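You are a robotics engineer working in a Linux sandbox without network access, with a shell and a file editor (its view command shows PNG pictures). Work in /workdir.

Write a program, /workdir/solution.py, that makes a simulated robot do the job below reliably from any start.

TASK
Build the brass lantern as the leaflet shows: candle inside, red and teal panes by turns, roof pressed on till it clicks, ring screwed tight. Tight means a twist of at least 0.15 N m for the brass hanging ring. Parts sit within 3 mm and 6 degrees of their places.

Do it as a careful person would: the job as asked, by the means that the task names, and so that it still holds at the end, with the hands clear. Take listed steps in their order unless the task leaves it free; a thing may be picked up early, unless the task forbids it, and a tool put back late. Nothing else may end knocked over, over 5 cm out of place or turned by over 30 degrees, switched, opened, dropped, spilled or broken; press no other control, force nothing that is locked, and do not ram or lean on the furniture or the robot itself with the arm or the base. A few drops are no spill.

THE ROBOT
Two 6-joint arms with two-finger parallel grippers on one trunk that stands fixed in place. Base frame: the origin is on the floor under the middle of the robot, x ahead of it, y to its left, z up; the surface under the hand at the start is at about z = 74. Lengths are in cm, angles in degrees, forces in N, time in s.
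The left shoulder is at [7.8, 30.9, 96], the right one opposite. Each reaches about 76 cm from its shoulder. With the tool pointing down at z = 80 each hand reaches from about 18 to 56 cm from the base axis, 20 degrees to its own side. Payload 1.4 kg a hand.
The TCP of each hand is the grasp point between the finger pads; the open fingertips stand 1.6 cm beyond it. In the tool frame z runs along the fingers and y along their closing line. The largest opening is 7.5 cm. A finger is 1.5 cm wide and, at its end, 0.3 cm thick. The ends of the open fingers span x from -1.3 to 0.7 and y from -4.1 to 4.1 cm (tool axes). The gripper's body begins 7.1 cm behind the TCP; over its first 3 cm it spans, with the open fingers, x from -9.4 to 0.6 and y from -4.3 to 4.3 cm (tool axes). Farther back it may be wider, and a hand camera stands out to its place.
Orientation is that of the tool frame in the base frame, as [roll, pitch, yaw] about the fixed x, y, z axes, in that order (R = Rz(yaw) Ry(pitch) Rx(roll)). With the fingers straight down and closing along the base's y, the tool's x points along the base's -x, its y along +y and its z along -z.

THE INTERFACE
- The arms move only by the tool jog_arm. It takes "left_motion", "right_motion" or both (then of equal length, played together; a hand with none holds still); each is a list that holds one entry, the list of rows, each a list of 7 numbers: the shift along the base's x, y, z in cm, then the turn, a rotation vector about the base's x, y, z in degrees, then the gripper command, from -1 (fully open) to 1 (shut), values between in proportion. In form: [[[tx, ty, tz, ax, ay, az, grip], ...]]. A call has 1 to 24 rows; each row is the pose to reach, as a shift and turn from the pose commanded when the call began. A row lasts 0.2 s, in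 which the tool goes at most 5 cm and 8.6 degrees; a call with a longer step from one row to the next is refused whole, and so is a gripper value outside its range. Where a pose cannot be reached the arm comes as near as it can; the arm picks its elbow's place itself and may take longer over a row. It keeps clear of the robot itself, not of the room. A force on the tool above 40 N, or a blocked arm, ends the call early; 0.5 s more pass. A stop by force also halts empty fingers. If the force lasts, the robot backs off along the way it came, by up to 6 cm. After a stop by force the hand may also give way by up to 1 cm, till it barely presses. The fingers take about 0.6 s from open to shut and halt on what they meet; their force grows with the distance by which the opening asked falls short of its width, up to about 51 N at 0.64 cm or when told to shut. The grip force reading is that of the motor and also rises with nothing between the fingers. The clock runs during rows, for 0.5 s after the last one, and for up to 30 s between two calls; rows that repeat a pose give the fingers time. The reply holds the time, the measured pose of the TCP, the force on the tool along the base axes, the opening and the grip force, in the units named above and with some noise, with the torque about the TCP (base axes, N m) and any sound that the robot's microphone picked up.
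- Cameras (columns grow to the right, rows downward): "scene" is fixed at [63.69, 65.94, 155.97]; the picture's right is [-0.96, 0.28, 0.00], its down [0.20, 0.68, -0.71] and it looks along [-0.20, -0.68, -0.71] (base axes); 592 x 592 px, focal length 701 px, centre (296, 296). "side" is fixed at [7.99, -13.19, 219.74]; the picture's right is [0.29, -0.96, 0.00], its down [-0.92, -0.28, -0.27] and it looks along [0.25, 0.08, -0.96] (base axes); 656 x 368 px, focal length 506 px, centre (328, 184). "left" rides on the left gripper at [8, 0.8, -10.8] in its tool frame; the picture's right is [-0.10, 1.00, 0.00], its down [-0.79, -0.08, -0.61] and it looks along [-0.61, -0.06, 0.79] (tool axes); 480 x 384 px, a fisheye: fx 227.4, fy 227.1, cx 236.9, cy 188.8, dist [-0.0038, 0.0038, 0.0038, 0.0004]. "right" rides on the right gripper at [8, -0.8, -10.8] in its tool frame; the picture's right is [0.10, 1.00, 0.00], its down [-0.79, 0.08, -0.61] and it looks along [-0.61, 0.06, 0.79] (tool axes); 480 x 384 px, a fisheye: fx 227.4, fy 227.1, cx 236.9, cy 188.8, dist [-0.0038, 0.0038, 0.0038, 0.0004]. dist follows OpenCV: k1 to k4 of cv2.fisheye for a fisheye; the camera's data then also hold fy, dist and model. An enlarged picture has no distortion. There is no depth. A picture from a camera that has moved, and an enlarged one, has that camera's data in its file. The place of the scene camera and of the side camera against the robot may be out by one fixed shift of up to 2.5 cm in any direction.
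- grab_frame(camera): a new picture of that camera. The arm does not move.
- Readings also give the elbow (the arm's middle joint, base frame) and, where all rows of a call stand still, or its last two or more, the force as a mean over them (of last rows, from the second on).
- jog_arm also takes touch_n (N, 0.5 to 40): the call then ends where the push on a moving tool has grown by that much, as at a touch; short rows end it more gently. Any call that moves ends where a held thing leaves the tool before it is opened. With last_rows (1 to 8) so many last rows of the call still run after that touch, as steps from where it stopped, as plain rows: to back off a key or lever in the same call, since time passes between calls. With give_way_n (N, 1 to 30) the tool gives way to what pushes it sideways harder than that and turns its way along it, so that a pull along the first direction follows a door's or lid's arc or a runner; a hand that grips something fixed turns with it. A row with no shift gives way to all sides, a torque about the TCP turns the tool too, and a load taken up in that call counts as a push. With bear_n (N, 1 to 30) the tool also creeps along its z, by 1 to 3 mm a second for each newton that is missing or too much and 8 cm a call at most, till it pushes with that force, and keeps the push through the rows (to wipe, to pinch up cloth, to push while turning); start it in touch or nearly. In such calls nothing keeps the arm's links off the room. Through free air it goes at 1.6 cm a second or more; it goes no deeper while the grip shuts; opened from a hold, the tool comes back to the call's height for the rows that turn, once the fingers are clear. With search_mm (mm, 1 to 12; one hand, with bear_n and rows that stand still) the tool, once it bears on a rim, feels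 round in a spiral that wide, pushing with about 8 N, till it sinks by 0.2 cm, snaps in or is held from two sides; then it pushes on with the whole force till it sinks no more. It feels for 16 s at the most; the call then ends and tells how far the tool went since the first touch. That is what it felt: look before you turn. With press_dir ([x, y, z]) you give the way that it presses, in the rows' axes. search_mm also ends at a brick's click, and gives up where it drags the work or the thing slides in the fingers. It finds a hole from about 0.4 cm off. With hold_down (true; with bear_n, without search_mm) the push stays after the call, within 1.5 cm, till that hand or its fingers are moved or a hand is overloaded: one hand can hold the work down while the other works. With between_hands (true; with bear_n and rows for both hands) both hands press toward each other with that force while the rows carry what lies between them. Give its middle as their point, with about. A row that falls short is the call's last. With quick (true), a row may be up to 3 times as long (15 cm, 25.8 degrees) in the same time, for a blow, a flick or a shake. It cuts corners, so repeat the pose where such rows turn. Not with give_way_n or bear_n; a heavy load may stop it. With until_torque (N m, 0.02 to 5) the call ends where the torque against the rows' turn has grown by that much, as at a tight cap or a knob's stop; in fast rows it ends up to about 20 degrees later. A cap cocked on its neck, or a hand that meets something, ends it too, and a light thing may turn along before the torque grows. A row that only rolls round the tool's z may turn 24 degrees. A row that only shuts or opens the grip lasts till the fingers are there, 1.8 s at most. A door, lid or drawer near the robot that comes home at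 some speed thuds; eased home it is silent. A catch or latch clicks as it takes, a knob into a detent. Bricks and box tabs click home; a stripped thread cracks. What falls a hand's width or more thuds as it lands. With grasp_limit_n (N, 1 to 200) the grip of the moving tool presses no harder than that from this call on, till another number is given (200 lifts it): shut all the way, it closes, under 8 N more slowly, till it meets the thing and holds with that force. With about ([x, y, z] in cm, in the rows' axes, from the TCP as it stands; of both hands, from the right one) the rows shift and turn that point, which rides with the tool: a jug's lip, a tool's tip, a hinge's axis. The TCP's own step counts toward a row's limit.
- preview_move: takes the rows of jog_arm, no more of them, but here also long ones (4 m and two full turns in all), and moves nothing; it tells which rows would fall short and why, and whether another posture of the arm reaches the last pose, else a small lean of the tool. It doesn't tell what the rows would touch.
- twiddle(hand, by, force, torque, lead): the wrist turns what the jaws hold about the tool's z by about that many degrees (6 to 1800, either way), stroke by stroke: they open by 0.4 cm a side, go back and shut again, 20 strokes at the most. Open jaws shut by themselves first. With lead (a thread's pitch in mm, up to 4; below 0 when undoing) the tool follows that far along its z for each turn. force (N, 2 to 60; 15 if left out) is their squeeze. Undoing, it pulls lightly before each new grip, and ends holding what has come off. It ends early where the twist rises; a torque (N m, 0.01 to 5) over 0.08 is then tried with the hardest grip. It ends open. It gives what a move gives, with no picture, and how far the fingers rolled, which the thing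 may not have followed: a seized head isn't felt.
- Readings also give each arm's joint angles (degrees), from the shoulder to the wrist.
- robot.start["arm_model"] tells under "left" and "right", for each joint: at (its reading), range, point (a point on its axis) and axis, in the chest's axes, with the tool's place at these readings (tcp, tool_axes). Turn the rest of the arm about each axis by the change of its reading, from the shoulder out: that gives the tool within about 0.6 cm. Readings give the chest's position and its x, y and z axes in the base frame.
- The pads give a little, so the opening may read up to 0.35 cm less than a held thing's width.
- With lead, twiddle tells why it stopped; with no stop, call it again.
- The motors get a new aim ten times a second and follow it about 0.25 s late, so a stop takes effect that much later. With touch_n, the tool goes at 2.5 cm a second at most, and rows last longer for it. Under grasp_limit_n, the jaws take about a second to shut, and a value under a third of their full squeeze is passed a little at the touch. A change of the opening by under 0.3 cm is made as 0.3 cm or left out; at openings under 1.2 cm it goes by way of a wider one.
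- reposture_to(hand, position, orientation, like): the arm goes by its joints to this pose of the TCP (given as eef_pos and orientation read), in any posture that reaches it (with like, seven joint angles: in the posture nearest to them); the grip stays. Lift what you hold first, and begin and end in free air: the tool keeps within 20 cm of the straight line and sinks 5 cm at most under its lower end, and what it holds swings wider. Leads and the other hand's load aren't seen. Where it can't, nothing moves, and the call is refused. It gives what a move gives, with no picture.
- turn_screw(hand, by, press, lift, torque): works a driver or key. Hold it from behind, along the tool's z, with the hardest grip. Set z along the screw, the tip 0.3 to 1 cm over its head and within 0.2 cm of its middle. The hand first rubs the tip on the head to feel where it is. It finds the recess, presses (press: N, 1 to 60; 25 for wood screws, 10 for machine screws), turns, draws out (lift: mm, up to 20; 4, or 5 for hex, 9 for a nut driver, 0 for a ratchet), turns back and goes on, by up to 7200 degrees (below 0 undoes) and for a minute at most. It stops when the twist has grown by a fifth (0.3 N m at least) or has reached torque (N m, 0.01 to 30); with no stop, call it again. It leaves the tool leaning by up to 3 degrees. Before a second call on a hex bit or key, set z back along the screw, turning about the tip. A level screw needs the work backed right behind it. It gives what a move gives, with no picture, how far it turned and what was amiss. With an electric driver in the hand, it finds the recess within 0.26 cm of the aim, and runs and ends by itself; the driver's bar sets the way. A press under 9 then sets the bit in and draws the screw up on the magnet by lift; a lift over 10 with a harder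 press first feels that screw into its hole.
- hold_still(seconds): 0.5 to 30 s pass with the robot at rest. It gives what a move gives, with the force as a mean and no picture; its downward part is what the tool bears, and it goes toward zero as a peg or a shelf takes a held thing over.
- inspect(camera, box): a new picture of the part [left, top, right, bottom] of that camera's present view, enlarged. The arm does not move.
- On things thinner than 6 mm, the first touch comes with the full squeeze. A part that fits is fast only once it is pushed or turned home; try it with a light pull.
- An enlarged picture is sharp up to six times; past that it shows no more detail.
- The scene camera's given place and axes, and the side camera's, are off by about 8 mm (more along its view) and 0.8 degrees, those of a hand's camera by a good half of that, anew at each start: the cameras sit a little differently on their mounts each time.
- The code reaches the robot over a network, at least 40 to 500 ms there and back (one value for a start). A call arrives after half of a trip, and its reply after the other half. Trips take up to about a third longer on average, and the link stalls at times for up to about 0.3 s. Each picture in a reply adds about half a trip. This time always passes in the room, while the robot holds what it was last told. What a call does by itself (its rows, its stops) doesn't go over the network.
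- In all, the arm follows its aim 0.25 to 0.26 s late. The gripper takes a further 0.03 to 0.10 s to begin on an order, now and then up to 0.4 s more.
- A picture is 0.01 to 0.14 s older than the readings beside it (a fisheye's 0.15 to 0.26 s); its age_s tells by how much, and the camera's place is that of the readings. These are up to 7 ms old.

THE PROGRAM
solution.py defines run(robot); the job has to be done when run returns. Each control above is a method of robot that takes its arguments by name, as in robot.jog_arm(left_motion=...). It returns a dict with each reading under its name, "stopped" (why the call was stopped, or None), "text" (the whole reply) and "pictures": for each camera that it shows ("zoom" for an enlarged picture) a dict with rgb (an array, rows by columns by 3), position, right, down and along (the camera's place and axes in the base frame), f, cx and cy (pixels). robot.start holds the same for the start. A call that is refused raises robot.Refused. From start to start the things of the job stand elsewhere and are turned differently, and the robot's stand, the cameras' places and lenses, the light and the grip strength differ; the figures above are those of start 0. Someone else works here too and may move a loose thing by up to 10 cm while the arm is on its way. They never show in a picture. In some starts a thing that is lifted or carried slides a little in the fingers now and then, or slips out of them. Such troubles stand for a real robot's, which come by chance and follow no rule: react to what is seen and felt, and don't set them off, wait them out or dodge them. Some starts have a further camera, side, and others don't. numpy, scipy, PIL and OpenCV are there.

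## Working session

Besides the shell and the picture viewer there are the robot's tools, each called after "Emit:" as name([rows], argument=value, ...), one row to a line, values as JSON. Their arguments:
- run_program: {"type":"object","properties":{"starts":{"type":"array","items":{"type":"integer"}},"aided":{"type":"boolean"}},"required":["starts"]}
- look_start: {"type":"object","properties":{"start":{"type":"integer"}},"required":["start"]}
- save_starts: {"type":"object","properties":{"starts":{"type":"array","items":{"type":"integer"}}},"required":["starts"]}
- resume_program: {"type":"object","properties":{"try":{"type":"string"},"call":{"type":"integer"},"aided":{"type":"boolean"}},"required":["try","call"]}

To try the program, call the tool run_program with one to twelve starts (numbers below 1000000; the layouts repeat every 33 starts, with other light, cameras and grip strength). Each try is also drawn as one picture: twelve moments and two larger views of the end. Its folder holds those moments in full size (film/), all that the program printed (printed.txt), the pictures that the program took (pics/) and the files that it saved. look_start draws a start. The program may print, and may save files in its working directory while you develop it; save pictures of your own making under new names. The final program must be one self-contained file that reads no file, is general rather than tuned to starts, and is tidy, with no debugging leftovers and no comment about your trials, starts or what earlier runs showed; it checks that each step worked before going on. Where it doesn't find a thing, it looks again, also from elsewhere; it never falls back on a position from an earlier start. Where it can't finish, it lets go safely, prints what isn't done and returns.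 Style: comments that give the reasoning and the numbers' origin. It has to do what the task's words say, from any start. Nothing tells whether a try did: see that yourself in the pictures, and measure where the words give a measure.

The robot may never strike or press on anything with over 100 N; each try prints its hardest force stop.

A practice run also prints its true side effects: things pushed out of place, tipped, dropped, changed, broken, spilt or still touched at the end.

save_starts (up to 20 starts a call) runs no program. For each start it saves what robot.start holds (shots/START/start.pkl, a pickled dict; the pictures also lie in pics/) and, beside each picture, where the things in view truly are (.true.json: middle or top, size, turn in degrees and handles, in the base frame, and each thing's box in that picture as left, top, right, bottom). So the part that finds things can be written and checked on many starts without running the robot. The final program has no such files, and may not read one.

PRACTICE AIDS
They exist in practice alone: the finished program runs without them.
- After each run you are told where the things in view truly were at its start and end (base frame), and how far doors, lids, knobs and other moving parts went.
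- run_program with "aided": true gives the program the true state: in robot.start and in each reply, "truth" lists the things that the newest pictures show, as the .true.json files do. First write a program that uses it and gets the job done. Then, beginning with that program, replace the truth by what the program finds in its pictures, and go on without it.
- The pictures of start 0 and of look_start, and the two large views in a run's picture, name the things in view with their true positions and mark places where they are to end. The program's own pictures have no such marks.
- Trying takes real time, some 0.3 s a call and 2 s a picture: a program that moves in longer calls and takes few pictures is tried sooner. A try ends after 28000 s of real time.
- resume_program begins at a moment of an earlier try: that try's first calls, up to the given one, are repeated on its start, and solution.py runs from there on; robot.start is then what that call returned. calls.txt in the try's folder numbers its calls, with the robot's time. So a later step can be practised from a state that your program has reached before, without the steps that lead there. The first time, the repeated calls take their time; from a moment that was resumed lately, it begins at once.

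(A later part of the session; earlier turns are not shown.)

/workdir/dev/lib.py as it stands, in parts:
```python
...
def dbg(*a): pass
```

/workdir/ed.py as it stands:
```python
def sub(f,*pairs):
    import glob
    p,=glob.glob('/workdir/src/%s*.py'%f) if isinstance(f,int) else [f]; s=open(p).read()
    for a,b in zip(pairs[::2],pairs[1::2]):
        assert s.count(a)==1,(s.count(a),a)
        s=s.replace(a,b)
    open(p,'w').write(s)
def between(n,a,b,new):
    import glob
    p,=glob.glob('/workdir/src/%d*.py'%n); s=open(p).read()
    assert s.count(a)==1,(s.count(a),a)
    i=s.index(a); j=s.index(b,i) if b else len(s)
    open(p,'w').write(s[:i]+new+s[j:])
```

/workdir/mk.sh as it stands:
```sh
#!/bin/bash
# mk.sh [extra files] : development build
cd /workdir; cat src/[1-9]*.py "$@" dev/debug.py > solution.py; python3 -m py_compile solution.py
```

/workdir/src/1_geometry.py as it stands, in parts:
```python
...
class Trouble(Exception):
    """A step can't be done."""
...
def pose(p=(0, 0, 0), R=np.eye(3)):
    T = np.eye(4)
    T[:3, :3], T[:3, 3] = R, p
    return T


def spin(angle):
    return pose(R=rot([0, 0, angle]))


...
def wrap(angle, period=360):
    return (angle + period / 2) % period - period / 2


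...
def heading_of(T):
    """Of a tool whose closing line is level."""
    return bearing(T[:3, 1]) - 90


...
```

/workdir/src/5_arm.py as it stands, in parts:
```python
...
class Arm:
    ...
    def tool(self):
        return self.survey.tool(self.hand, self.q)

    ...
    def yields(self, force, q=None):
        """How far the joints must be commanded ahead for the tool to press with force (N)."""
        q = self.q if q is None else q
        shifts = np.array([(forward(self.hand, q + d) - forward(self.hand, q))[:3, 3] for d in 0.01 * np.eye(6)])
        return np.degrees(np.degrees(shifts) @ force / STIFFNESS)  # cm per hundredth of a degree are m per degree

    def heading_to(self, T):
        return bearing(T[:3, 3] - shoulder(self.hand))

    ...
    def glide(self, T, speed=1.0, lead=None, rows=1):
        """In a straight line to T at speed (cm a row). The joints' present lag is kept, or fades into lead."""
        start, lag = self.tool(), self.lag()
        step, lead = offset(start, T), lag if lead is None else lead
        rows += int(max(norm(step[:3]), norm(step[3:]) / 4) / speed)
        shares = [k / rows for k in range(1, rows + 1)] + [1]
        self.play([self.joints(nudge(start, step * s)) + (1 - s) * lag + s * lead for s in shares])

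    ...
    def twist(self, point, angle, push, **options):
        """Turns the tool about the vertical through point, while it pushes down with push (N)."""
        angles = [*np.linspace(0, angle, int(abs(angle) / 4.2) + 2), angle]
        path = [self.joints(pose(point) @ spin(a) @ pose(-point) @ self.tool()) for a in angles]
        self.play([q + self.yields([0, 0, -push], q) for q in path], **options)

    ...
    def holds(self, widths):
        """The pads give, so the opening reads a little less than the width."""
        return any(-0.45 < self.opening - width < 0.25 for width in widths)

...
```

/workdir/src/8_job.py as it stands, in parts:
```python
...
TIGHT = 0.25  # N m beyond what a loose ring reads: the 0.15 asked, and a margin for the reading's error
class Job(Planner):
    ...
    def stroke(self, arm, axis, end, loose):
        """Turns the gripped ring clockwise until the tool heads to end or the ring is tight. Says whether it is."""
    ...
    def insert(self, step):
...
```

View /workdir/runs/015_start1/film.png

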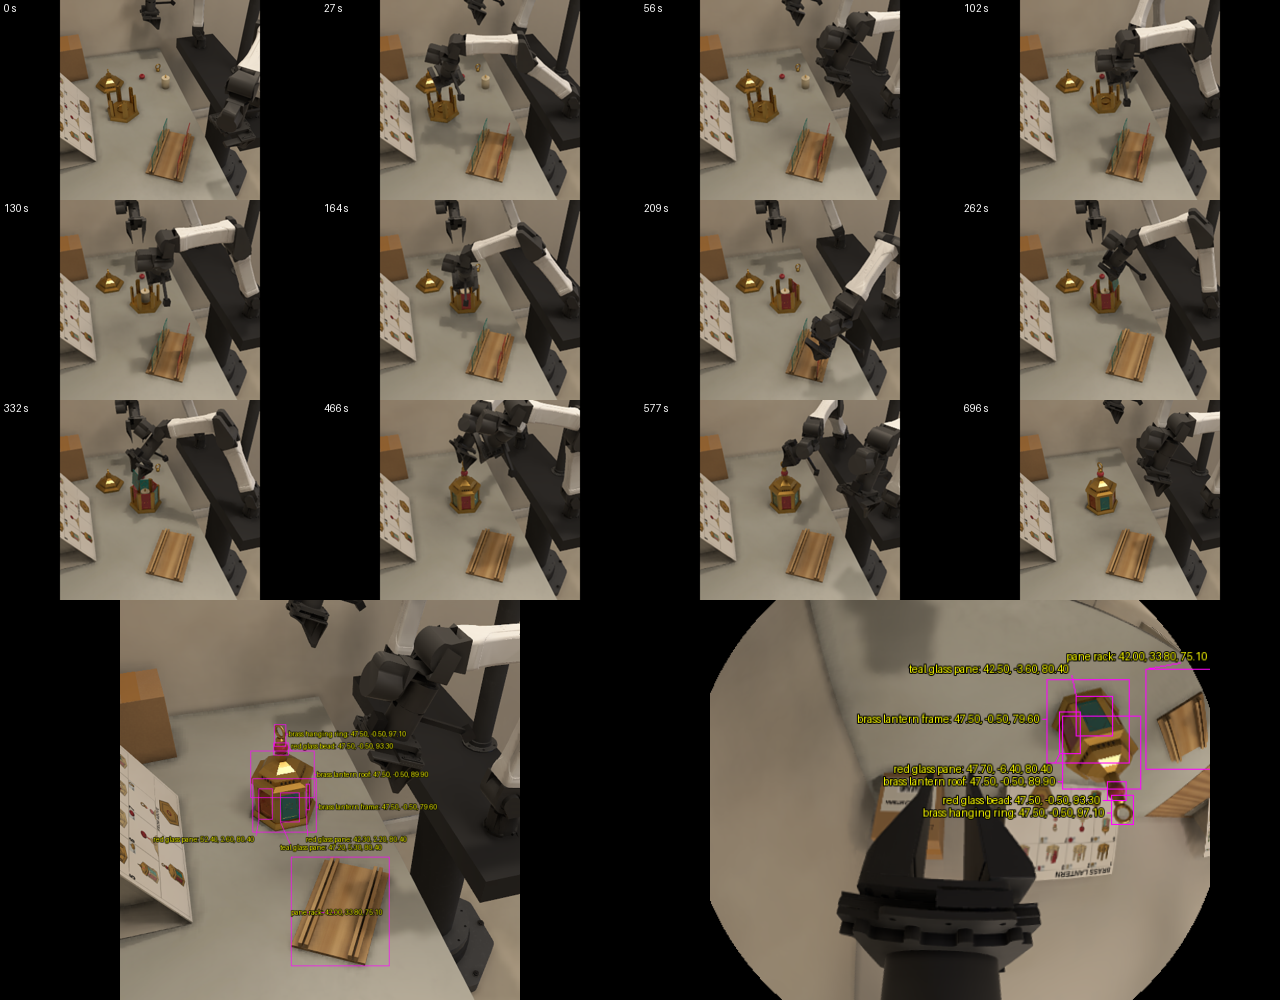

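```bash
cd /workdir && cat > /tmp/p.py <<'E'
import sys
sys.path.insert(0,'/workdir')
from ed import sub,between
between(8,'    def stroke(self','    def insert(self','''    def stroke(self, arm, axis, end, loose):
        """Turns the gripped ring clockwise until the tool heads to end or the ring is tight. Says whether it is."""
        for _ in range(6):
            friction, angle = np.clip(np.median(loose), 0.03, 0.1), wrap(end - heading_of(arm.tool()))
            if arm.torque[2] < friction + 0.1:
                if angle > -5:
                    break
                with suppress(Stopped):
                    arm.twist(axis, angle, 1.5, until_torque=0.17)
                    loose.append(arm.torque[2])
                    dbg(' loose', arm.torque, arm.force)
                    continue
            if self.tighten(arm, axis, friction):
                return True
        return False

    def tighten(self, arm, axis, friction):
        """Small slow steps tell a seated ring from noise. A growing push keeps the lantern from turning along."""
        T = arm.tool()
        for k in range(1, 11):
            arm.glide(pose(axis) @ spin(-1.5 * k) @ pose(-axis) @ T, lead=arm.yields([0, 0, -k]), rows=3)
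            dbg(' tighten', k, arm.torque, arm.force, arm.opening, wrap(heading_of(arm.tool()) - heading_of(T)), friction)
            if arm.torque[2] - friction > TIGHT:
                return True
            if k > 3 and arm.torque[2] - friction < 0.08:
                break
        return False

''')
sub(8,'''arm.heading_to(P), []  # loose''','''arm.heading_to(P), [0.1]  # loose''',
'''            if not arm.holds([0.7]):
                raise Trouble("the ring's loop wasn't gripped flat")''','''            if arm.opening < 0.3:  # its wire is 0.7 cm thick
                raise Trouble("the ring's loop wasn't gripped")''')
sub(3,'''        if name == "rack":
            likeness = 0.8 * likeness +''','''        if name in ("rack", "frame"):  # panes may stand in them
            likeness = 0.8 * likeness +''')
E
python3 /tmp/p.py; ./mk.sh; df -h /workdir | tail -1; du -sh runs; du -sh runs/014_start0/*
```

```text
/dev/vda        252G  3.3G   78G   5% /
1.9G	runs
12K	runs/014_start0/calls.txt
117M	runs/014_start0/dump
1.8M	runs/014_start0/film
912K	runs/014_start0/film.png
7.4M	runs/014_start0/fit
24K	runs/014_start0/log.txt
45M	runs/014_start0/pics
4.0K	runs/014_start0/printed.txt
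4.5M	runs/014_start0/rec.pkl
80M	runs/014_start0/snap
84K	runs/014_start0/solution.py
```

Emit:
run_program(starts=[3,4,5,6,7,10,11,14,15,16,17,19], aided=true)

```text
start 3: the program ran to its end; ended at 783 s after 528 calls; force stops 2, the hardest at 40 N; side effects: none; picture: runs/016_start3/film.png
truly, at the start (base frame, cm): brass lantern frame middle [58.7, 2.6, 79.6], turned 70.0 degrees; short battery candle middle [40.2, -14.4, 78.3], turned -14.0 degrees; red glass pane middle [36.2, 37.6, 79.4], turned -86.0 degrees; teal glass pane middle [46.2, 38.4, 79.4], turned -86.0 degrees; red glass pane middle [36.8, 29.6, 79.4], turned -86.0 degrees; teal glass pane middle [46.8, 30.4, 79.4], turned -86.0 degrees; red glass pane middle [37.5, 21.7, 79.4], turned -86.0 degrees; teal glass pane middle [47.4, 22.4, 79.4], turned -86.0 degrees; red glass bead middle [35.4, -23.5, 75.2], turned 148.0 degrees; brass lantern roof middle [57.8, -22.7, 79.3], turned 50.0 degrees; brass hanging ring middle [38.2, -46.6, 76.6], turned 71.0 degrees; pane rack middle [41.8, 30.0, 75.1], turned -86.0 degrees
truly, at the end (base frame, cm): brass lantern frame middle [53.3, 1.7, 79.6], turned 11.0 degrees; short battery candle middle [53.4, 1.7, 80.1], turned -64.0 degrees; red glass pane middle [48.9, -2.1, 80.4], turned 131.0 degrees; teal glass pane middle [54.3, -4.0, 80.4], turned -169.0 degrees; red glass pane middle [52.2, 7.3, 80.4], turned -169.0 degrees; teal glass pane middle [47.9, 3.6, 80.4], turned -109.0 degrees; red glass pane middle [58.8, -0.2, 80.4], turned -109.0 degrees; teal glass pane middle [57.7, 5.5, 80.4], turned 131.0 degrees; red glass bead middle [53.3, 1.6, 93.3], turned 130.0 degrees; brass lantern roof middle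 [53.3, 1.7, 89.9], turned 71.0 degrees; brass hanging ring middle [53.3, 1.7, 97.1], turned 76.0 degrees; pane rack middle [41.8, 30.0, 75.1], turned -86.0 degrees
stopped in row 2 (right hand): the force on the tool passed its limit at 40 N (the readings are from after the stop); the commanded pose is now the measured one
stopped in row 2 (right hand): the force on the tool passed its limit at 40 N (the readings are from after the stop); the commanded pose is now the measured one
the frame isn't where it was
done

start 4: the program ran to its end; ended at 769 s after 505 calls; force stops 0; side effects: none; picture: runs/016_start4/film.png
truly, at the start (base frame, cm): brass lantern frame middle [51.0, 9.9, 79.6], turned -96.0 degrees; short battery candle middle [36.9, -12.1, 78.3], turned -33.0 degrees; red glass pane middle [38.5, 40.7, 79.4], turned -72.0 degrees; teal glass pane middle [48.0, 43.8, 79.4], turned -72.0 degrees; red glass pane middle [41.0, 33.1, 79.4], turned -72.0 degrees; teal glass pane middle [50.5, 36.2, 79.4], turned -72.0 degrees; red glass pane middle [43.5, 25.5, 79.4], turned -72.0 degrees; teal glass pane middle [53.0, 28.6, 79.4], turned -72.0 degrees; red glass bead middle [29.2, -6.3, 75.2], turned -93.0 degrees; brass lantern roof middle [52.4, -24.8, 79.3], turned -10.0 degrees; brass hanging ring middle [31.8, -27.0, 76.6], turned 125.0 degrees; pane rack middle [45.7, 34.6, 75.1], turned -72.0 degrees
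truly, at the end (base frame, cm): brass lantern frame middle [43.2, 6.7, 79.6], turned -122.0 degrees; short battery candle middle [43.3, 6.7, 80.1], turned -35.0 degrees; red glass pane middle [43.0, 0.9, 80.4], turned 178.0 degrees; teal glass pane middle [48.1, 3.7, 80.4], turned -122.0 degrees; red glass pane middle [38.3, 9.8, 80.4], turned -122.0 degrees; teal glass pane middle [38.0, 4.1, 80.4], turned -62.0 degrees; red glass pane middle [48.3, 9.4, 80.4], turned -62.0 degrees; teal glass pane middle [43.3, 12.5, 80.4], turned 178.0 degrees; red glass bead middle [43.2, 6.7, 93.3], turned -108.0 degrees; brass lantern roof middle [43.2, 6.7, 89.9], turned 58.0 degrees; brass hanging ring middle [43.2, 6.7, 97.1], turned -137.0 degrees; pane rack middle [45.7, 34.6, 75.1], turned -72.0 degrees
done

start 5: the program ran to its end; ended at 819 s after 512 calls; force stops 0; side effects: none; picture: runs/016_start5/film.png
truly, at the start (base frame, cm): brass lantern frame middle [45.6, -3.9, 79.6], turned 106.0 degrees; short battery candle middle [38.1, -26.9, 78.3], turned -80.0 degrees; red glass pane middle [38.5, 27.9, 79.4], turned -60.0 degrees; teal glass pane middle [47.1, 32.9, 79.4], turned -60.0 degrees; red glass pane middle [42.5, 21.0, 79.4], turned -60.0 degrees; teal glass pane middle [51.2, 26.0, 79.4], turned -60.0 degrees; red glass pane middle [46.5, 14.1, 79.4], turned -60.0 degrees; teal glass pane middle [55.2, 19.1, 79.4], turned -60.0 degrees; red glass bead middle [43.2, -34.2, 75.2], turned 127.0 degrees; brass lantern roof middle [57.1, -25.6, 79.3], turned 75.0 degrees; brass hanging ring middle [40.5, -40.5, 76.6], turned -75.0 degrees; pane rack middle [46.8, 23.5, 75.1], turned -60.0 degrees; fox lid middle [38.0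, 82.0, 75.8], turned -84.0 degrees
truly, at the end (base frame, cm): brass lantern frame middle [44.3, -1.8, 79.6], turned 109.0 degrees; short battery candle middle [44.3, -1.8, 80.1], turned -62.0 degrees; red glass pane middle [48.7, -5.6, 80.4], turned -131.0 degrees; teal glass pane middle [49.8, 0.1, 80.4], turned -71.0 degrees; red glass pane middle [38.8, -3.6, 80.4], turned -71.0 degrees; teal glass pane middle [43.1, -7.5, 80.4], turned 169.0 degrees; red glass pane middle [45.6, 3.9, 80.4], turned 169.0 degrees; teal glass pane middle [39.9, 2.0, 80.4], turned -132.0 degrees; red glass bead middle [44.4, -1.8, 93.3], turned 117.0 degrees; brass lantern roof middle [44.3, -1.8, 89.9], turned 109.0 degrees; brass hanging ring middle [44.3, -1.8, 97.1], turned -71.0 degrees; pane rack middle [46.8, 23.5, 75.1], turned -60.0 degrees
done

start 6: the program ran to its end; ended at 359 s after 284 calls; force stops 0; side effects: none; picture: runs/016_start6/film.png
truly, at the start (base frame, cm): brass lantern frame middle [46.3, 9.0, 79.6], turned -1.0 degrees; short battery candle middle [40.4, -5.4, 78.3], turned -50.0 degrees; red glass pane middle [42.0, 44.7, 79.4], turned -126.0 degrees; teal glass pane middle [50.0, 38.7, 79.4], turned -126.0 degrees; red glass pane middle [37.2, 38.2, 79.4], turned -126.0 degrees; teal glass pane middle [45.3, 32.3, 79.4], turned -126.0 degrees; red glass pane middle [32.5, 31.8, 79.4], turned -126.0 degrees; teal glass pane middle [40.6, 25.8, 79.4], turned -126.0 degrees; red glass bead middle [32.7, -14.3, 75.2], turned 148.0 degrees; brass lantern roof middle [53.5, -11.7, 79.3], turned -1.0 degrees; brass hanging ring middle [47.7, -38.2, 76.6], turned -18.0 degrees; pane rack middle [41.3, 35.2, 75.1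], turned -126.0 degrees
truly, at the end (base frame, cm): brass lantern frame middle [46.3, 9.0, 79.6], turned -1.0 degrees; short battery candle middle [46.3, 9.1, 80.1], turned -50.0 degrees; red glass pane middle [46.1, 3.2, 80.4], turned 179.0 degrees; teal glass pane middle [51.3, 6.1, 80.4], turned -121.0 degrees; red glass pane middle [41.3, 12.1, 80.4], turned -121.0 degrees; teal glass pane middle [41.2, 6.2, 80.4], turned -61.0 degrees; red glass pane middle [51.3, 11.9, 80.4], turned -61.0 degrees; teal glass pane middle [46.3, 14.9, 80.4], turned 179.0 degrees; red glass bead middle [32.7, -14.3, 75.2], turned 148.0 degrees; brass lantern roof middle [52.1, -12.3, 79.3], turned 0.0 degrees; brass hanging ring middle [47.7, -38.2, 76.6], turned -18.0 degrees; pane rack middle [41.2, 35.3, 75.1], turned -126.0 degrees
stopped in row 6 (right hand): the held thing left the tool; the commanded pose is now the measured one
 in build
    self.recover()
    ~~~~~~~~~~~~^^
  File "solution.py", line 1597, in recover
    raise KeyError
KeyError

start 7: the program ran to its end; ended at 522 s after 330 calls; force stops 0; side effects: none; picture: runs/016_start7/film.png
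truly, at the start (base frame, cm): brass lantern frame middle [52.4, 5.2, 79.6], turned -40.0 degrees; short battery candle middle [31.7, -7.9, 78.3], turned -115.0 degrees; red glass pane middle [41.5, 38.8, 79.4], turned -92.0 degrees; teal glass pane middle [51.5, 38.5, 79.4], turned -92.0 degrees; red glass pane middle [41.2, 30.8, 79.4], turned -92.0 degrees; teal glass pane middle [51.2, 30.5, 79.4], turned -92.0 degrees; red glass pane middle [41.0, 22.9, 79.4], turned -92.0 degrees; teal glass pane middle [50.9, 22.5, 79.4], turned -92.0 degrees; red glass bead middle [38.5, -16.1, 75.2], turned -169.0 degrees; brass lantern roof middle [56.4, -15.7, 79.3], turned 89.0 degrees; brass hanging ring middle [39.2, -27.9, 76.6], turned 107.0 degrees; pane rack middle [46.2, 30.7, 75.1], turned -92.0 degrees
truly, at the end (base frame, cm): brass lantern frame middle [46.6, 3.3, 79.6], turned -63.0 degrees; short battery candle middle [46.6, 3.4, 80.1], turned -131.0 degrees; red glass pane middle [46.2, -2.5, 80.4], turned 177.0 degrees; teal glass pane middle [51.4, 0.2, 80.4], turned -123.0 degrees; red glass pane middle [41.7, 6.5, 80.4], turned -123.0 degrees; teal glass pane middle [41.4, 0.6, 80.4], turned -63.0 degrees; red glass pane middle [51.7, 6.0, 80.4], turned -63.0 degrees; teal glass pane middle [46.9, 9.1, 80.4], turned 177.0 degrees; red glass bead middle [38.5, -16.1, 75.2], turned -169.0 degrees; brass lantern roof middle [47.9, -16.5, 77.3], turned -135.0 degrees; brass hanging ring middle [39.2, -27.9, 76.6], turned 107.0 degrees; pane rack middle [46.2, 30.7, 75.1], turned -92.0 degrees; lantern leaflet middle [78.9, 7.2, 87.3], turned -85.0 degrees
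the candle isn't where it was
stopped in row 12 (right hand): the held thing left the tool; the commanded pose is now the measured one
 in build
    self.recover()
    ~~~~~~~~~~~~^^
  File "solution.py", line 1597, in recover
    raise KeyError
KeyError

start 10: the program ran to its end; ended at 416 s after 271 calls; force stops 0; side effects: none; picture: runs/016_start10/film.png
truly, at the start (base frame, cm): brass lantern frame middle [38.6, -7.0, 79.6], turned -52.0 degrees; short battery candle middle [35.7, -25.5, 78.3], turned -128.0 degrees; red glass pane middle [51.6, 29.5, 79.4], turned -116.0 degrees; teal glass pane middle [60.6, 25.1, 79.4], turned -116.0 degrees; red glass pane middle [48.1, 22.3, 79.4], turned -116.0 degrees; teal glass pane middle [57.1, 17.9, 79.4], turned -116.0 degrees; red glass pane middle [44.6, 15.1, 79.4], turned -116.0 degrees; teal glass pane middle [53.6, 10.7, 79.4], turned -116.0 degrees; red glass bead middle [42.1, -53.3, 75.2], turned 28.0 degrees; brass lantern roof middle [55.4, -37.5, 79.3], turned -72.0 degrees; brass hanging ring middle [35.2, -38.5, 76.6], turned -115.0 degrees; green china spoon middle [48.9, 73.2, 80.3], turned -90.0 degrees; fox lid middle [28.0, 77.0, 75.8], turned -84.0 degrees; bunny lid middle [39.0, 77.0, 76.2], turned -102.0 degrees; pane rack middle [52.6, 20.1, 75.1], turned -116.0 degrees; orange china spoon middle [48.9, 78.4, 80.3], turned -90.0 degrees
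truly, at the end (base frame, cm): brass lantern frame middle [39.1, -4.5, 79.6], turned -77.0 degrees; short battery candle middle [39.1, -4.4, 80.1], turned -129.0 degrees; red glass pane middle [37.5, -10.0, 80.4], turned 163.0 degrees; teal glass pane middle [56.3, 12.8, 76.1], turned -61.0 degrees; red glass pane middle [35.1, -0.2, 80.4], turned -137.0 degrees; teal glass pane middle [33.5, -5.8, 80.4], turned -77.0 degrees; red glass pane middle [44.7, -3.2, 80.4], turned -77.0 degrees; teal glass pane middle [40.7, 1.1, 80.4], turned 163.0 degrees; red glass bead middle [42.1, -53.3, 75.2], turned 28.0 degrees; brass lantern roof middle [55.4, -37.5, 79.3], turned -72.0 degrees; brass hanging ring middle [35.2, -38.5, 76.6], turned -115.0 degrees; pane rack middle [52.6, 20.1, 75.1], turned -116.0 degrees
stopped in row 8 (left hand): the held thing left the tool; the commanded pose is now the measured one
 in build
    self.recover()
    ~~~~~~~~~~~~^^
  File "solution.py", line 1597, in recover
    raise KeyError
KeyError

start 11: the program ran to its end; ended at 682 s after 473 calls; force stops 0; side effects: none; picture: runs/016_start11/film.png
truly, at the start (base frame, cm): brass lantern frame middle [45.8, 4.1, 79.6], turned 8.0 degrees; short battery candle middle [33.2, -12.4, 78.3], turned 144.0 degrees; red glass pane middle [51.0, 37.2, 79.4], turned -65.0 degrees; teal glass pane middle [60.1, 41.4, 79.4], turned -65.0 degrees; red glass pane middle [54.3, 29.9, 79.4], turned -65.0 degrees; teal glass pane middle [63.4, 34.1, 79.4], turned -65.0 degrees; red glass pane middle [57.6, 22.6, 79.4], turned -65.0 degrees; teal glass pane middle [66.7, 26.8, 79.4], turned -65.0 degrees; red glass bead middle [57.9, -43.5, 75.2], turned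 32.0 degrees; brass lantern roof middle [50.0, -19.7, 79.3], turned 56.0 degrees; brass hanging ring middle [47.0, -34.3, 76.6], turned 142.0 degrees; pane rack middle [58.8, 32.0, 75.1], turned -65.0 degrees
truly, at the end (base frame, cm): brass lantern frame middle [45.1, 5.0, 79.6], turned -26.0 degrees; short battery candle middle [45.0, 4.9, 80.1], turned 120.0 degrees; red glass pane middle [42.5, -0.2, 80.4], turned 155.0 degrees; teal glass pane middle [48.3, 0.1, 80.4], turned -146.0 degrees; red glass pane middle [41.8, 9.8, 80.4], turned -146.0 degrees; teal glass pane middle [39.3, 4.6, 80.4], turned -86.0 degrees; red glass pane middle [50.9, 5.5, 80.4], turned -86.0 degrees; teal glass pane middle [47.6, 10.3, 80.4], turned 154.0 degrees; red glass bead middle [45.2, 5.0, 93.3], turned 65.0 degrees; brass lantern roof middle [45.1, 5.0, 89.9], turned 94.0 degrees; brass hanging ring middle [45.1, 5.0, 97.1], turned -171.0 degrees; pane rack middle [58.8, 32.0, 75.1], turned -65.0 degrees
done

start 14: the program ran to its end; ended at 845 s after 469 calls; force stops 0; side effects: none; picture: runs/016_start14/film.png
truly, at the start (base frame, cm): brass lantern frame middle [57.8, 6.1, 79.6], turned -124.0 degrees; short battery candle middle [38.7, -8.0, 78.3], turned 146.0 degrees; red glass pane middle [40.5, 42.6, 79.4], turned -84.0 degrees; teal glass pane middle [50.4, 43.5, 79.4], turned -84.0 degrees; red glass pane middle [41.2, 34.6, 79.4], turned -84.0 degrees; teal glass pane middle [51.2, 35.6, 79.4], turned -84.0 degrees; red glass pane middle [42.0, 26.6, 79.4], turned -84.0 degrees; teal glass pane middle [52.0, 27.6, 79.4], turned -84.0 degrees; red glass bead middle [43.0, -22.8, 75.2], turned 25.0 degrees; brass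 lantern roof middle [55.1, -19.3, 79.3], turned -98.0 degrees; brass hanging ring middle [45.1, -33.8, 76.6], turned -1.0 degrees; pane rack middle [46.2, 35.1, 75.1], turned -84.0 degrees
truly, at the end (base frame, cm): brass lantern frame middle [45.5, 5.5, 79.6], turned -172.0 degrees; short battery candle middle [45.5, 5.5, 80.1], turned 95.0 degrees; red glass pane middle [46.2, -0.2, 80.4], turned -171.0 degrees; teal glass pane middle [50.9, 3.4, 80.4], turned -112.0 degrees; red glass pane middle [40.1, 7.7, 80.4], turned -112.0 degrees; teal glass pane middle [40.9, 2.0, 80.4], turned 128.0 degrees; red glass pane middle [50.1, 9.1, 80.4], turned 128.0 degrees; teal glass pane middle [44.7, 11.3, 80.4], turned -172.0 degrees; red glass bead middle [45.4, 5.5, 93.3], turned 2.0 degrees; brass lantern roof middle [45.5, 5.5, 89.9], turned -112.0 degrees; brass hanging ring middle [45.5, 5.5, 97.1], turned -19.0 degrees; pane rack middle [46.2, 35.1, 75.1], turned -84.0 degrees
done

start 15: the program ran to its end; ended at 1015 s after 645 calls; force stops 0; side effects: none; picture: runs/016_start15/film.png
truly, at the start (base frame, cm): brass lantern frame middle [56.8, -7.7, 79.6], turned -152.0 degrees; short battery candle middle [36.8, -16.0, 78.3], turned 82.0 degrees; red glass pane middle [48.1, 35.3, 79.4], turned -91.0 degrees; teal glass pane middle [58.1, 35.1, 79.4], turned -91.0 degrees; red glass pane middle [48.0, 27.3, 79.4], turned -91.0 degrees; teal glass pane middle [58.0, 27.1, 79.4], turned -91.0 degrees; red glass pane middle [47.9, 19.3, 79.4], turned -91.0 degrees; teal glass pane middle [57.9, 19.1, 79.4], turned -91.0 degrees; red glass bead middle [41.8, -9.0, 75.2], turned -162.0 degrees; brass lantern roof middle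 [52.5, -36.9, 79.3], turned -131.0 degrees; brass hanging ring middle [36.3, -39.0, 76.6], turned 6.0 degrees; pane rack middle [53.0, 27.2, 75.1], turned -91.0 degrees; fox lid middle [33.0, 82.0, 75.8], turned -84.0 degrees
truly, at the end (base frame, cm): brass lantern frame middle [57.8, 2.8, 79.6], turned -116.0 degrees; teal glass pane middle [62.5, 6.0, 80.4], turned -56.0 degrees; red glass pane middle [52.9, -0.4, 80.4], turned -56.0 degrees; teal glass pane middle [58.1, -3.0, 80.4], turned 4.0 degrees; red glass pane middle [57.3, 8.5, 80.4], turned -176.0 degrees; teal glass pane middle [52.5, 5.3, 80.4], turned -116.0 degrees; red glass bead middle [57.7, 2.9, 93.3], turned -81.0 degrees; brass lantern roof middle [57.8, 2.8, 89.9], turned 4.0 degrees; brass hanging ring middle [57.8, 2.8, 97.1], turned 88.0 degrees; pane rack middle [53.0, 27.2, 75.1], turned -91.0 degrees
the candle isn't where it was
the bead isn't where it was
the frame isn't where it was
done

start 16: the program ran to its end; ended at 747 s after 505 calls; force stops 0; side effects: none; picture: runs/016_start16/film.png
truly, at the start (base frame, cm): brass lantern frame middle [43.3, -7.3, 79.6], turned -60.0 degrees; short battery candle middle [40.1, -31.6, 78.3], turned 162.0 degrees; red glass pane middle [56.0, 29.3, 79.4], turned -103.0 degrees; teal glass pane middle [65.7, 27.1, 79.4], turned -103.0 degrees; red glass pane middle [54.2, 21.5, 79.4], turned -103.0 degrees; teal glass pane middle [63.9, 19.3, 79.4], turned -103.0 degrees; red glass pane middle [52.4, 13.7, 79.4], turned -103.0 degrees; teal glass pane middle [62.1, 11.5, 79.4], turned -103.0 degrees; red glass bead middle [38.8, -25.1, 75.2], turned -168.0 degrees; brass lantern roof middle [56.8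, -36.0, 79.3], turned 64.0 degrees; brass hanging ring middle [65.4, -54.0, 76.6], turned 145.0 degrees; fox lid middle [43.0, 77.0, 75.8], turned -84.0 degrees
truly, at the end (base frame, cm): brass lantern frame middle [40.6, -3.9, 79.6], turned -88.0 degrees; short battery candle middle [40.7, -3.9, 80.1], turned 173.0 degrees; red glass pane middle [43.8, -8.7, 80.4], turned -148.0 degrees; teal glass pane middle [46.4, -3.6, 80.4], turned -87.0 degrees; red glass pane middle [34.9, -4.2, 80.4], turned -88.0 degrees; teal glass pane middle [37.9, -8.9, 80.4], turned 153.0 degrees; red glass pane middle [43.3, 1.2, 80.4], turned 152.0 degrees; teal glass pane middle [37.4, 1.0, 80.4], turned -148.0 degrees; red glass bead middle [40.7, -3.9, 93.3], turned -162.0 degrees; brass lantern roof middle [40.6, -3.9, 89.9], turned 92.0 degrees; brass hanging ring middle [40.6, -3.9, 97.1], turned -171.0 degrees; pane rack middle [59.0, 20.4, 75.1], turned -103.0 degrees
done

start 17: the program ran to its end; ended at 757 s after 486 calls; force stops 0; side effects: none; picture: runs/016_start17/film.png
truly, at the start (base frame, cm): brass lantern frame middle [41.8, 9.9, 79.6], turned -89.0 degrees; short battery candle middle [29.0, -18.1, 78.3], turned 120.0 degrees; red glass pane middle [33.0, 45.1, 79.4], turned -95.0 degrees; teal glass pane middle [43.0, 44.2, 79.4], turned -95.0 degrees; red glass pane middle [32.3, 37.1, 79.4], turned -95.0 degrees; teal glass pane middle [42.2, 36.2, 79.4], turned -95.0 degrees; red glass pane middle [31.5, 29.2, 79.4], turned -95.0 degrees; teal glass pane middle [41.5, 28.2, 79.4], turned -95.0 degrees; red glass bead middle [23.9, 8.8, 75.2], turned -21.0 degrees; brass lantern roof middle [41.3, -14.5, 79.3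], turned -91.0 degrees; brass hanging ring middle [46.8, -30.1, 76.6], turned -48.0 degrees; pane rack middle [37.2, 36.7, 75.1], turned -95.0 degrees
truly, at the end (base frame, cm): brass lantern frame middle [40.3, 9.6, 79.6], turned -100.0 degrees; short battery candle middle [40.3, 9.6, 80.1], turned 64.0 degrees; red glass pane middle [42.2, 4.1, 80.4], turned -160.0 degrees; teal glass pane middle [46.1, 8.5, 80.4], turned -100.0 degrees; red glass pane middle [34.6, 10.6, 80.4], turned -100.0 degrees; teal glass pane middle [36.5, 5.2, 80.4], turned 140.0 degrees; red glass pane middle [44.1, 14.0, 80.4], turned 140.0 degrees; teal glass pane middle [38.3, 15.0, 80.4], turned -160.0 degrees; red glass bead middle [40.3, 9.5, 93.3], turned -95.0 degrees; brass lantern roof middle [40.3, 9.6, 89.9], turned -100.0 degrees; brass hanging ring middle [40.3, 9.6, 97.1], turned -95.0 degrees; pane rack middle [37.2, 36.7, 75.1], turned -95.0 degrees
the roof isn't where it was
done

start 19: the program ran to its end; ended at 762 s after 473 calls; force stops 0; side effects: none; picture: runs/016_start19/film.png
truly, at the start (base frame, cm): brass lantern frame middle [47.3, 5.9, 79.6], turned 90.0 degrees; short battery candle middle [37.7, -7.7, 78.3], turned -142.0 degrees; red glass pane middle [47.2, 41.9, 79.4], turned -62.0 degrees; teal glass pane middle [56.0, 46.6, 79.4], turned -62.0 degrees; red glass pane middle [51.0, 34.8, 79.4], turned -62.0 degrees; teal glass pane middle [59.8, 39.6, 79.4], turned -62.0 degrees; red glass pane middle [54.8, 27.8, 79.4], turned -62.0 degrees; teal glass pane middle [63.6, 32.6, 79.4], turned -62.0 degrees; red glass bead middle [45.1, -24.4, 75.2], turned 96.0 degrees; brass lantern roof middle [60.0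, -16.4, 79.3], turned 68.0 degrees; brass hanging ring middle [43.9, -36.3, 76.6], turned -83.0 degrees; pane rack middle [55.4, 37.2, 75.1], turned -62.0 degrees
truly, at the end (base frame, cm): brass lantern frame middle [45.6, 5.1, 79.6], turned 113.0 degrees; short battery candle middle [45.6, 5.1, 80.1], turned -150.0 degrees; red glass pane middle [50.2, 1.7, 80.4], turned -127.0 degrees; teal glass pane middle [50.9, 7.5, 80.4], turned -67.0 degrees; red glass pane middle [40.3, 2.8, 80.4], turned -67.0 degrees; teal glass pane middle [44.8, -0.6, 80.4], turned 173.0 degrees; red glass pane middle [46.3, 10.9, 80.4], turned 173.0 degrees; teal glass pane middle [40.9, 8.6, 80.4], turned -127.0 degrees; red glass bead middle [45.6, 5.1, 93.3], turned 117.0 degrees; brass lantern roof middle [45.6, 5.1, 89.9], turned 113.0 degrees; brass hanging ring middle [45.6, 5.1, 97.1], turned -57.0 degrees; pane rack middle [55.3, 37.2, 75.1], turned -61.0 degrees
done
```

```bash
cd /workdir; for s in 6 7 10; do echo "#### $s"; tail -32 runs/016_start$s/log.txt | grep '^\[' | tail -12 | cut -c1-200; done; echo; for s in 3 15; do echo "#### $s"; grep -E "TROUBLE|UNCONFIRMED|stroke|press|rest|goal|real|!!|tighten|screw|loose" runs/016_start$s/log.txt | cut -c1-170; done
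```

```text
#### 6
[265 331s] ===== roof
[265 331s] short [0.]
[265 331s] grip right 35.0 -22.06
[272 344s]    locate right roof 0.84 0.89 [ 0.05 -0.01 -0.02 -0.27  0.02 -0.24]
[274 348s] shut 2.56 [ 0.1  -0.08 -0.04  0.12  0.03  0.4 ]
[276 351s]    locate right roof 0.82 0.93 [-0.02 -0.14 -0.01 -0.09 -0.03 -0.01]
[278 353s] !! jog_arm ['stopped in row 6 (right hand): the held thing left the tool; the commanded pose is now the measured one']
[278 353s] TROUBLE stopped in row 6 (right hand): the held thing left the tool; the commanded pose is now the measured one
[278 353s] ===== roof
[278 353s] DROPPED roof [ 51.19 -11.9   88.53]
[284 358s] Traceback (most recent call last):
[284 358s] real 725.61 cpu 32.5
#### 7
[309 484s] ===== roof
[309 484s] short [0.]
[309 484s] grip right 30.0 12.66
[316 497s]    locate right roof 0.83 0.92 [-0.18 -0.1  -0.09 -0.08  0.09  0.08]
[319 505s] shut 2.57 [0.08 0.01 0.13 0.29 0.19 0.15]
[321 507s]    locate right roof 0.56 0.91 [-0.04 -0.19 -1.82 -0.43 -3.41 -0.44]
[324 514s] !! jog_arm ['stopped in row 12 (right hand): the held thing left the tool; the commanded pose is now the measured one']
[324 514s] TROUBLE stopped in row 12 (right hand): the held thing left the tool; the commanded pose is now the measured one
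[324 514s] ===== roof
[324 514s] DROPPED roof [50.67 -3.71 96.33]
[330 519s] Traceback (most recent call last):
[330 519s] real 933.83 cpu 39.11
#### 10
[254 386s] ===== teal pane
[254 386s] short [0.]
[254 386s] grip left 35.0 -20.68
[258 395s]    locate left teal pane 0.92 0.78 [-0.23  0.12 -0.22  0.26  0.17  0.17]
[260 400s] shut 5.32 [ 0.04 -0.   -0.05  0.06  0.11 -0.12]
[262 402s]    locate left teal pane 0.9 0.88 [ 0.03  0.    0.01 -0.17  0.   -0.28]
[265 408s] !! jog_arm ['stopped in row 8 (left hand): the held thing left the tool; the commanded pose is now the measured one']
[265 408s] TROUBLE stopped in row 8 (left hand): the held thing left the tool; the commanded pose is now the measured one
[265 408s] ===== teal pane
[265 408s] DROPPED teal pane [58.5  16.25 90.71]
[271 414s] Traceback (most recent call last):
[271 414s] real 740.34 cpu 33.51

#### 3
[62 57s] goal [47.5  3. ] -3.05 [0. 0. 0. 0. 0. 0. 0. 0. 0. 0.]
[309 404s]  rest [0.03 0.01 0.1 ] 0.24
[311 408s] press right 25.0
[317 415s]  press 12 [ 0.32 -0.02  0.29 -0.23  0.72  0.4 ] [ 3.5  3.  12.4]
[318 416s]  press 20 [ 0.59  0.07  0.53 -0.62  1.13  0.38] [-2.1 -0.7 16.7]
[319 418s] !! jog_arm ['heard: snap']
[319 418s]  press 24 [ 0.77  0.18  0.89 -0.7   1.53  0.36] [-0.2  0.7 21.5]
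[375 494s]  rest [ 0.02 -0.03  0.34] 0.49
[378 501s] screw right 65.0 68
[386 517s] stroke 68 0.25 0.61 [-0.06  0.02  0.02] [3.1 0.7 1.1]
[388 528s]  loose [0.15 0.08 0.01] [-0.9  1.9  0.8]
[397 540s] !! jog_arm ['stopped in row 2 (right hand): the force on the tool passed its limit at 40 N (the readings are from after the stop); the commanded pose is now th
[397 540s] TROUBLE stopped in row 2 (right hand): the force on the tool passed its limit at 40 N (the readings are from after the stop); the commanded pose is now the mea
[401 545s] !! jog_arm ['stopped in row 2 (right hand): the force on the tool passed its limit at 40 N (the readings are from after the stop); the commanded pose is now th
[401 545s] TROUBLE stopped in row 2 (right hand): the force on the tool passed its limit at 40 N (the readings are from after the stop); the commanded pose is now the mea
[407 553s] screw left 55.0 72
[421 577s] stroke 2.51 0.25 0.61 [-0.06  0.05  0.  ] [ 1.1 -0.6  0. ]
[422 578s] !! jog_arm ['stopped in row 3 (left hand): the torque grew by the amount asked; the commanded pose is now the measured one']
[423 580s]  tighten 1 [-0.04  0.01  0.06] [-0.4 -0.8  1.4] 0.61 -0.6 0.1
[424 581s]  tighten 2 [-0.07  0.    0.04] [-0.1 -0.3  1.8] 0.61 -2.03 0.1
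[425 583s]  tighten 3 [-0.04 -0.08  0.06] [-0.1  0.2  1.2] 0.61 -3.4 0.1
[426 584s]  tighten 4 [-0.19 -0.23  0.01] [-1.1  1.1  3.2] 0.61 -5.23 0.1
[427 589s]  loose [-0.29 -0.04  0.01] [-3.1  0.8  0.3]
[433 600s] stroke 72 36.69 0.59 [-0.14 -0.17 -0.04] [-0.2  0.5 -0.7]
[435 610s]  loose [-0.05 -0.02  0.11] [-7.1  0.6  0. ]
[442 622s] stroke 72 37.25 0.61 [-0.05 -0.04  0.  ] [-1.2  2.5 -0.7]
[443 626s] !! jog_arm ['stopped in row 15 (left hand): the torque grew by the amount asked; the commanded pose is now the measured one']
[444 627s]  tighten 1 [-0.11 -0.34  0.01] [-1.8  0.3  0.7] 0.61 -0.51 0.1
[445 629s]  tighten 2 [-0.18 -0.14  0.05] [-1.4 -0.8  2.9] 0.61 -1.83 0.1
[446 630s]  tighten 3 [-0.23 -0.31  0.05] [-1.5  0.1  4.5] 0.61 -3.56 0.1
[447 631s]  tighten 4 [-0.17 -0.37  0.06] [-1.4 -1.1  4.2] 0.61 -5.05 0.1
[448 637s]  loose [-0.37  0.04  0.02] [-2.6  0.   0.1]
[454 648s] stroke 72 36.44 0.61 [-0.08 -0.01 -0.03] [-0.6  2.  -0.8]
[455 652s] !! jog_arm ['stopped in row 16 (left hand): the torque grew by the amount asked; the commanded pose is now the measured one']
[456 654s]  tighten 1 [-0.12 -0.14  0.01] [ 0.1 -0.4  1.3] 0.61 -0.6 0.06
[457 655s]  tighten 2 [-0.22 -0.22  0.05] [-0.2 -0.1  1.5] 0.61 -2.03 0.06
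[458 656s]  tighten 3 [-0.26 -0.23  0.03] [-2.2  0.7  4.6] 0.61 -3.46 0.06
[459 658s]  tighten 4 [0.11 0.26 0.06] [ 1.  -1.2  4.4] 0.61 -5.26 0.06
[460 663s]  loose [-0.02  0.12  0.05] [-0.4  0.9  0.5]
[465 673s] stroke 72 36.58 0.61 [-0.01  0.04  0.03] [-0.4  1.8  0.9]
[466 677s] !! jog_arm ['stopped in row 15 (left hand): the torque grew by the amount asked; the commanded pose is now the measured one']
[467 679s]  tighten 1 [-0.2  -0.31  0.01] [-1.1  0.4  0.7] 0.61 -0.62 0.05
[468 680s]  tighten 2 [-0.03 -0.11  0.08] [ 0.1 -0.4  3.5] 0.61 -2.21 0.05
[469 682s]  tighten 3 [-0.15 -0.24  0.03] [-0.1 -0.6  1.5] 0.61 -3.84 0.05
[470 683s]  tighten 4 [-0.17 -0.43  0.05] [-1.6  0.7  4.8] 0.61 -5.26 0.05
[471 689s]  loose [-0.41 -0.1   0.02] [-6.6  0.8  0.9]
[477 700s] stroke 72 35.48 0.61 [-0.13 -0.05 -0.04] [0.7 0.3 1. ]
[478 705s] !! jog_arm ['stopped in row 14 (left hand): the torque grew by the amount asked; the commanded pose is now the measured one']
[479 706s]  tighten 1 [-0.13 -0.34  0.04] [-0.4 -0.6  0.1] 0.61 -0.92 0.04
[480 708s]  tighten 2 [-0.22 -0.36  0.04] [-1.8 -0.2  2. ] 0.61 -2.03 0.04
[481 709s]  tighten 3 [-0.14  0.09  0.05] [-0.2 -0.3  3.7] 0.61 -3.57 0.04
[482 710s]  tighten 4 [-0.06 -0.08  0.06] [-0.4 -0.8  4.4] 0.61 -5.46 0.04
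[484 717s]  loose [-0.05  0.    0.37] [-1.4  0.   0.3]
[485 718s]  tighten 1 [ 0.16 -0.31 -0.1 ] [-15.8   4.7  -0.2] 0.62 -0.38 0.05
[486 720s]  tighten 2 [ 0.09 -0.42 -0.05] [-13.1   1.7  -0.4] 0.64 0.4 0.05
[487 721s]  tighten 3 [-0.05  0.18 -0.08] [-6.8  1.1  0.9] 0.94 -0.31 0.05
[488 724s]  tighten 4 [-0.09  0.03 -0.09] [-6.2  1.4  3.2] 1.02 -1.06 0.05
[496 730s] TROUBLE the frame isn't where it was
[504 741s] screw left 65.0 66
[516 766s] stroke 66 45.46 2.59 [0.06 0.02 0.37] [-1.9  1.7 -0.6]
[517 768s]  tighten 1 [-0.09 -0.04  0.42] [-0.9 -2.3  2.1] 2.58 -0.77 0.1
[524 772s] UNCONFIRMED
[528 783s] real 1515.06 cpu 56.4
#### 15
[68 70s] goal [50.5  1.5] 57.36 [0.   0.   0.   0.   0.   2.15 2.2  0.   0.4  0.38]
[86 108s] goal [50.5  1.5] 57.36 [0.   0.   0.   0.   0.   2.16 2.22 0.   0.4  0.39]
[92 118s] TROUBLE the candle isn't where it was
[110 127s] goal [50.5  1.5] 57.36 [0.   0.   0.   0.   0.   2.16 2.22 0.   0.4  0.39]
[250 353s] goal [49.   1.5] -3.54 [0. 0. 0. 0. 0.]
[280 402s] goal [49.   1.5] -3.54 [0. 0. 0. 0. 0.]
[298 432s] goal [49.   1.5] -3.54 [0. 0. 0. 0. 0.]
[316 462s] goal [49.86  0.61] -3.83 [0. 0. 0. 0. 0.]
[425 626s]  rest [-0.02  0.02  0.1 ] 0.79
[427 631s] press right 22.0
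[432 637s]  press 12 [ 0.36  0.05  0.36 -0.03  0.7   0.15] [-2.3 -1.4 10.7]
[433 639s]  press 20 [ 0.42  0.2   0.58 -0.32  1.19 -0.05] [ 1.3  0.2 17.4]
[434 640s] !! jog_arm ['heard: snap']
[434 640s]  press 24 [ 0.67  0.23  0.91 -0.6   1.68  0.03] [-1.1  0.1 19.9]
[446 655s] TROUBLE the bead isn't where it was
[505 742s]  rest [ 0.02 -0.01  0.36] 0.51
[508 750s] screw right 60.0 68
[514 764s] stroke -30.84 -0.12 0.62 [0.1  0.13 0.01] [0.7 0.1 0.4]
[515 767s]  loose [0.03 0.   0.04] [-1.  -2.4 -0.9]
[525 785s] stroke 68 43.42 0.62 [-0.07 -0.22  0.05] [0.8 0.1 0.7]
[526 786s] !! jog_arm ['stopped in row 3 (right hand): the torque grew by the amount asked; the commanded pose is now the measured one']
[527 788s]  tighten 1 [-0.15 -0.28  0.  ] [ 0.4 -1.   4.4] 0.62 -0.87 0.07
[528 790s]  tighten 2 [-0.2  -0.25  0.02] [ 0.5 -0.4  5.2] 0.62 -2.53 0.07
[529 791s]  tighten 3 [-0.19 -0.2   0.04] [3.4 1.  7. ] 0.62 -4.07 0.07
[530 793s]  tighten 4 [-0.25 -0.32  0.02] [ 0.5 -0.6  5.8] 0.62 -5.75 0.07
[531 797s] !! jog_arm ['stopped in row 16 (right hand): the torque grew by the amount asked; the commanded pose is now the measured one']
[532 798s]  tighten 1 [ 0.05 -0.22  0.02] [-1.  -0.5  2.3] 0.62 -0.54 0.07
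[533 800s]  tighten 2 [ 0.15 -0.22  0.03] [-1.8 -1.5  2.6] 0.62 -2.15 0.07
[534 802s]  tighten 3 [ 0.19 -0.25  0.08] [-2.9 -1.5  3.3] 0.62 -3.41 0.07
[535 803s]  tighten 4 [-0.08  0.02  0.08] [ 0.2 -0.7  5.1] 0.62 -4.88 0.07
[536 805s] !! jog_arm ['stopped in row 5 (right hand): the torque grew by the amount asked; the commanded pose is now the measured one']
[537 806s]  tighten 1 [-0.08  0.21  0.06] [2.1 0.5 1.1] 0.62 -0.21 0.07
[538 808s]  tighten 2 [ 0.03 -0.11  0.05] [-0.4 -0.7  1.3] 0.62 -1.97 0.07
[539 810s]  tighten 3 [0.01 0.04 0.05] [-0.2 -0.7  1.9] 0.62 -3.48 0.07
[540 811s]  tighten 4 [-0.11  0.22  0.07] [2.  0.2 4.6] 0.62 -4.73 0.07
[541 815s]  loose [ 0.1   0.04 -0.02] [-3.5 -7.4 -0.6]
[551 832s] stroke 68 44.17 2.02 [-0.04 -0.02 -0.06] [ 0.5 -0.1  2.3]
[553 841s]  loose [-0.03  0.29  0.02] [ 2.5 -2.5 10.4]
[554 842s] !! jog_arm ["right hand out of reach, approached as far as the arm can: row 1 (row 1: the arm can't take that pose from this posture; short by 2.5 cm and 4.0 d
[564 856s] TROUBLE the frame isn't where it was
[579 870s] screw left 65.0 60
[594 904s] stroke 35.35 -0.16 0.59 [ 0.   -0.03  0.03] [-2.   1.2 -0.6]
[595 906s] !! jog_arm ['stopped in row 9 (left hand): the torque grew by the amount asked; the commanded pose is now the measured one']
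[596 908s]  tighten 1 [-0.1  -0.34  0.09] [-2.1  1.5  1.3] 0.59 -0.5 0.1
[597 909s]  tighten 2 [-0.07 -0.14  0.03] [-0.2  0.   2.2] 0.59 -2.03 0.1
[598 911s]  tighten 3 [0.06 0.23 0.07] [ 0.7 -0.9  4.2] 0.59 -3.46 0.1
[599 912s]  tighten 4 [-0.08 -0.09  0.03] [-0.7  0.3  3.7] 0.59 -5.08 0.1
[600 917s]  loose [-0.35 -0.05  0.05] [-5.3  0.3  0.5]
[605 928s] stroke 60 61.05 0.62 [ 0.19 -0.05  0.  ] [-0.2  2.   0.5]
[606 932s] !! jog_arm ['stopped in row 13 (left hand): the torque grew by the amount asked; the commanded pose is now the measured one']
[607 934s]  tighten 1 [-0.04  0.28  0.02] [-0.7 -0.1  2.6] 0.62 -0.3 0.08
[608 936s]  tighten 2 [-0.08 -0.09  0.09] [-2.4  0.8  2.3] 0.62 -2.13 0.08
[609 937s]  tighten 3 [-0.02  0.1   0.05] [ 0.1 -0.3  3.5] 0.62 -3.43 0.08
[610 939s]  tighten 4 [-0.14 -0.16  0.06] [-2.8 -0.6  5.1] 0.62 -4.96 0.08
[611 943s]  loose [-0.41  0.06  0.08] [-3.9 -0.5 -0.1]
[617 956s] stroke 60 61.11 0.62 [ 0.05 -0.11  0.03] [-0.3  1.8  0. ]
[619 964s]  loose [-0.12  0.18  0.1 ] [-2.9  0.9  0.6]
[625 977s] stroke 60 61.01 0.62 [0.06 0.03 0.03] [0.5 0.2 0. ]
[626 981s] !! jog_arm ['stopped in row 15 (left hand): the torque grew by the amount asked; the commanded pose is now the measured one']
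[627 982s]  tighten 1 [-0.08 -0.29  0.02] [0.3 0.4 1.2] 0.62 -0.7 0.09
[628 984s]  tighten 2 [-0.09 -0.11  0.06] [-1.7 -0.1  3.5] 0.62 -2.24 0.09
[629 986s]  tighten 3 [-0.1  -0.21  0.07] [-2.1 -0.1  2.2] 0.62 -3.96 0.09
[630 987s]  tighten 4 [-0.21 -0.3   0.03] [-2.4  0.5  3.2] 0.62 -5.08 0.09
[631 992s]  loose [-0.19 -0.16  0.36] [-7.  -0.1 -0.2]
[632 993s]  tighten 1 [-0.16 -0.15  0.3 ] [-3.3 -1.1  0.4] 0.62 -1.01 0.1
[633 995s]  tighten 2 [-0.16  0.1   0.33] [-6.8 -1.  -0.6] 0.64 -1.68 0.1
[634 996s]  tighten 3 [0.2  0.41 0.27] [-4.9 -1.1  6.7] 0.64 -3.31 0.1
[635 998s]  tighten 4 [0.16 0.29 0.28] [-15.4   1.3   2.5] 0.62 -5.49 0.1
[636 1000s]  tighten 5 [0.16 0.26 0.38] [-17.9   1.5   3.2] 0.64 -7.04 0.1
[645 1015s] real 1848.26 cpu 74.25
```

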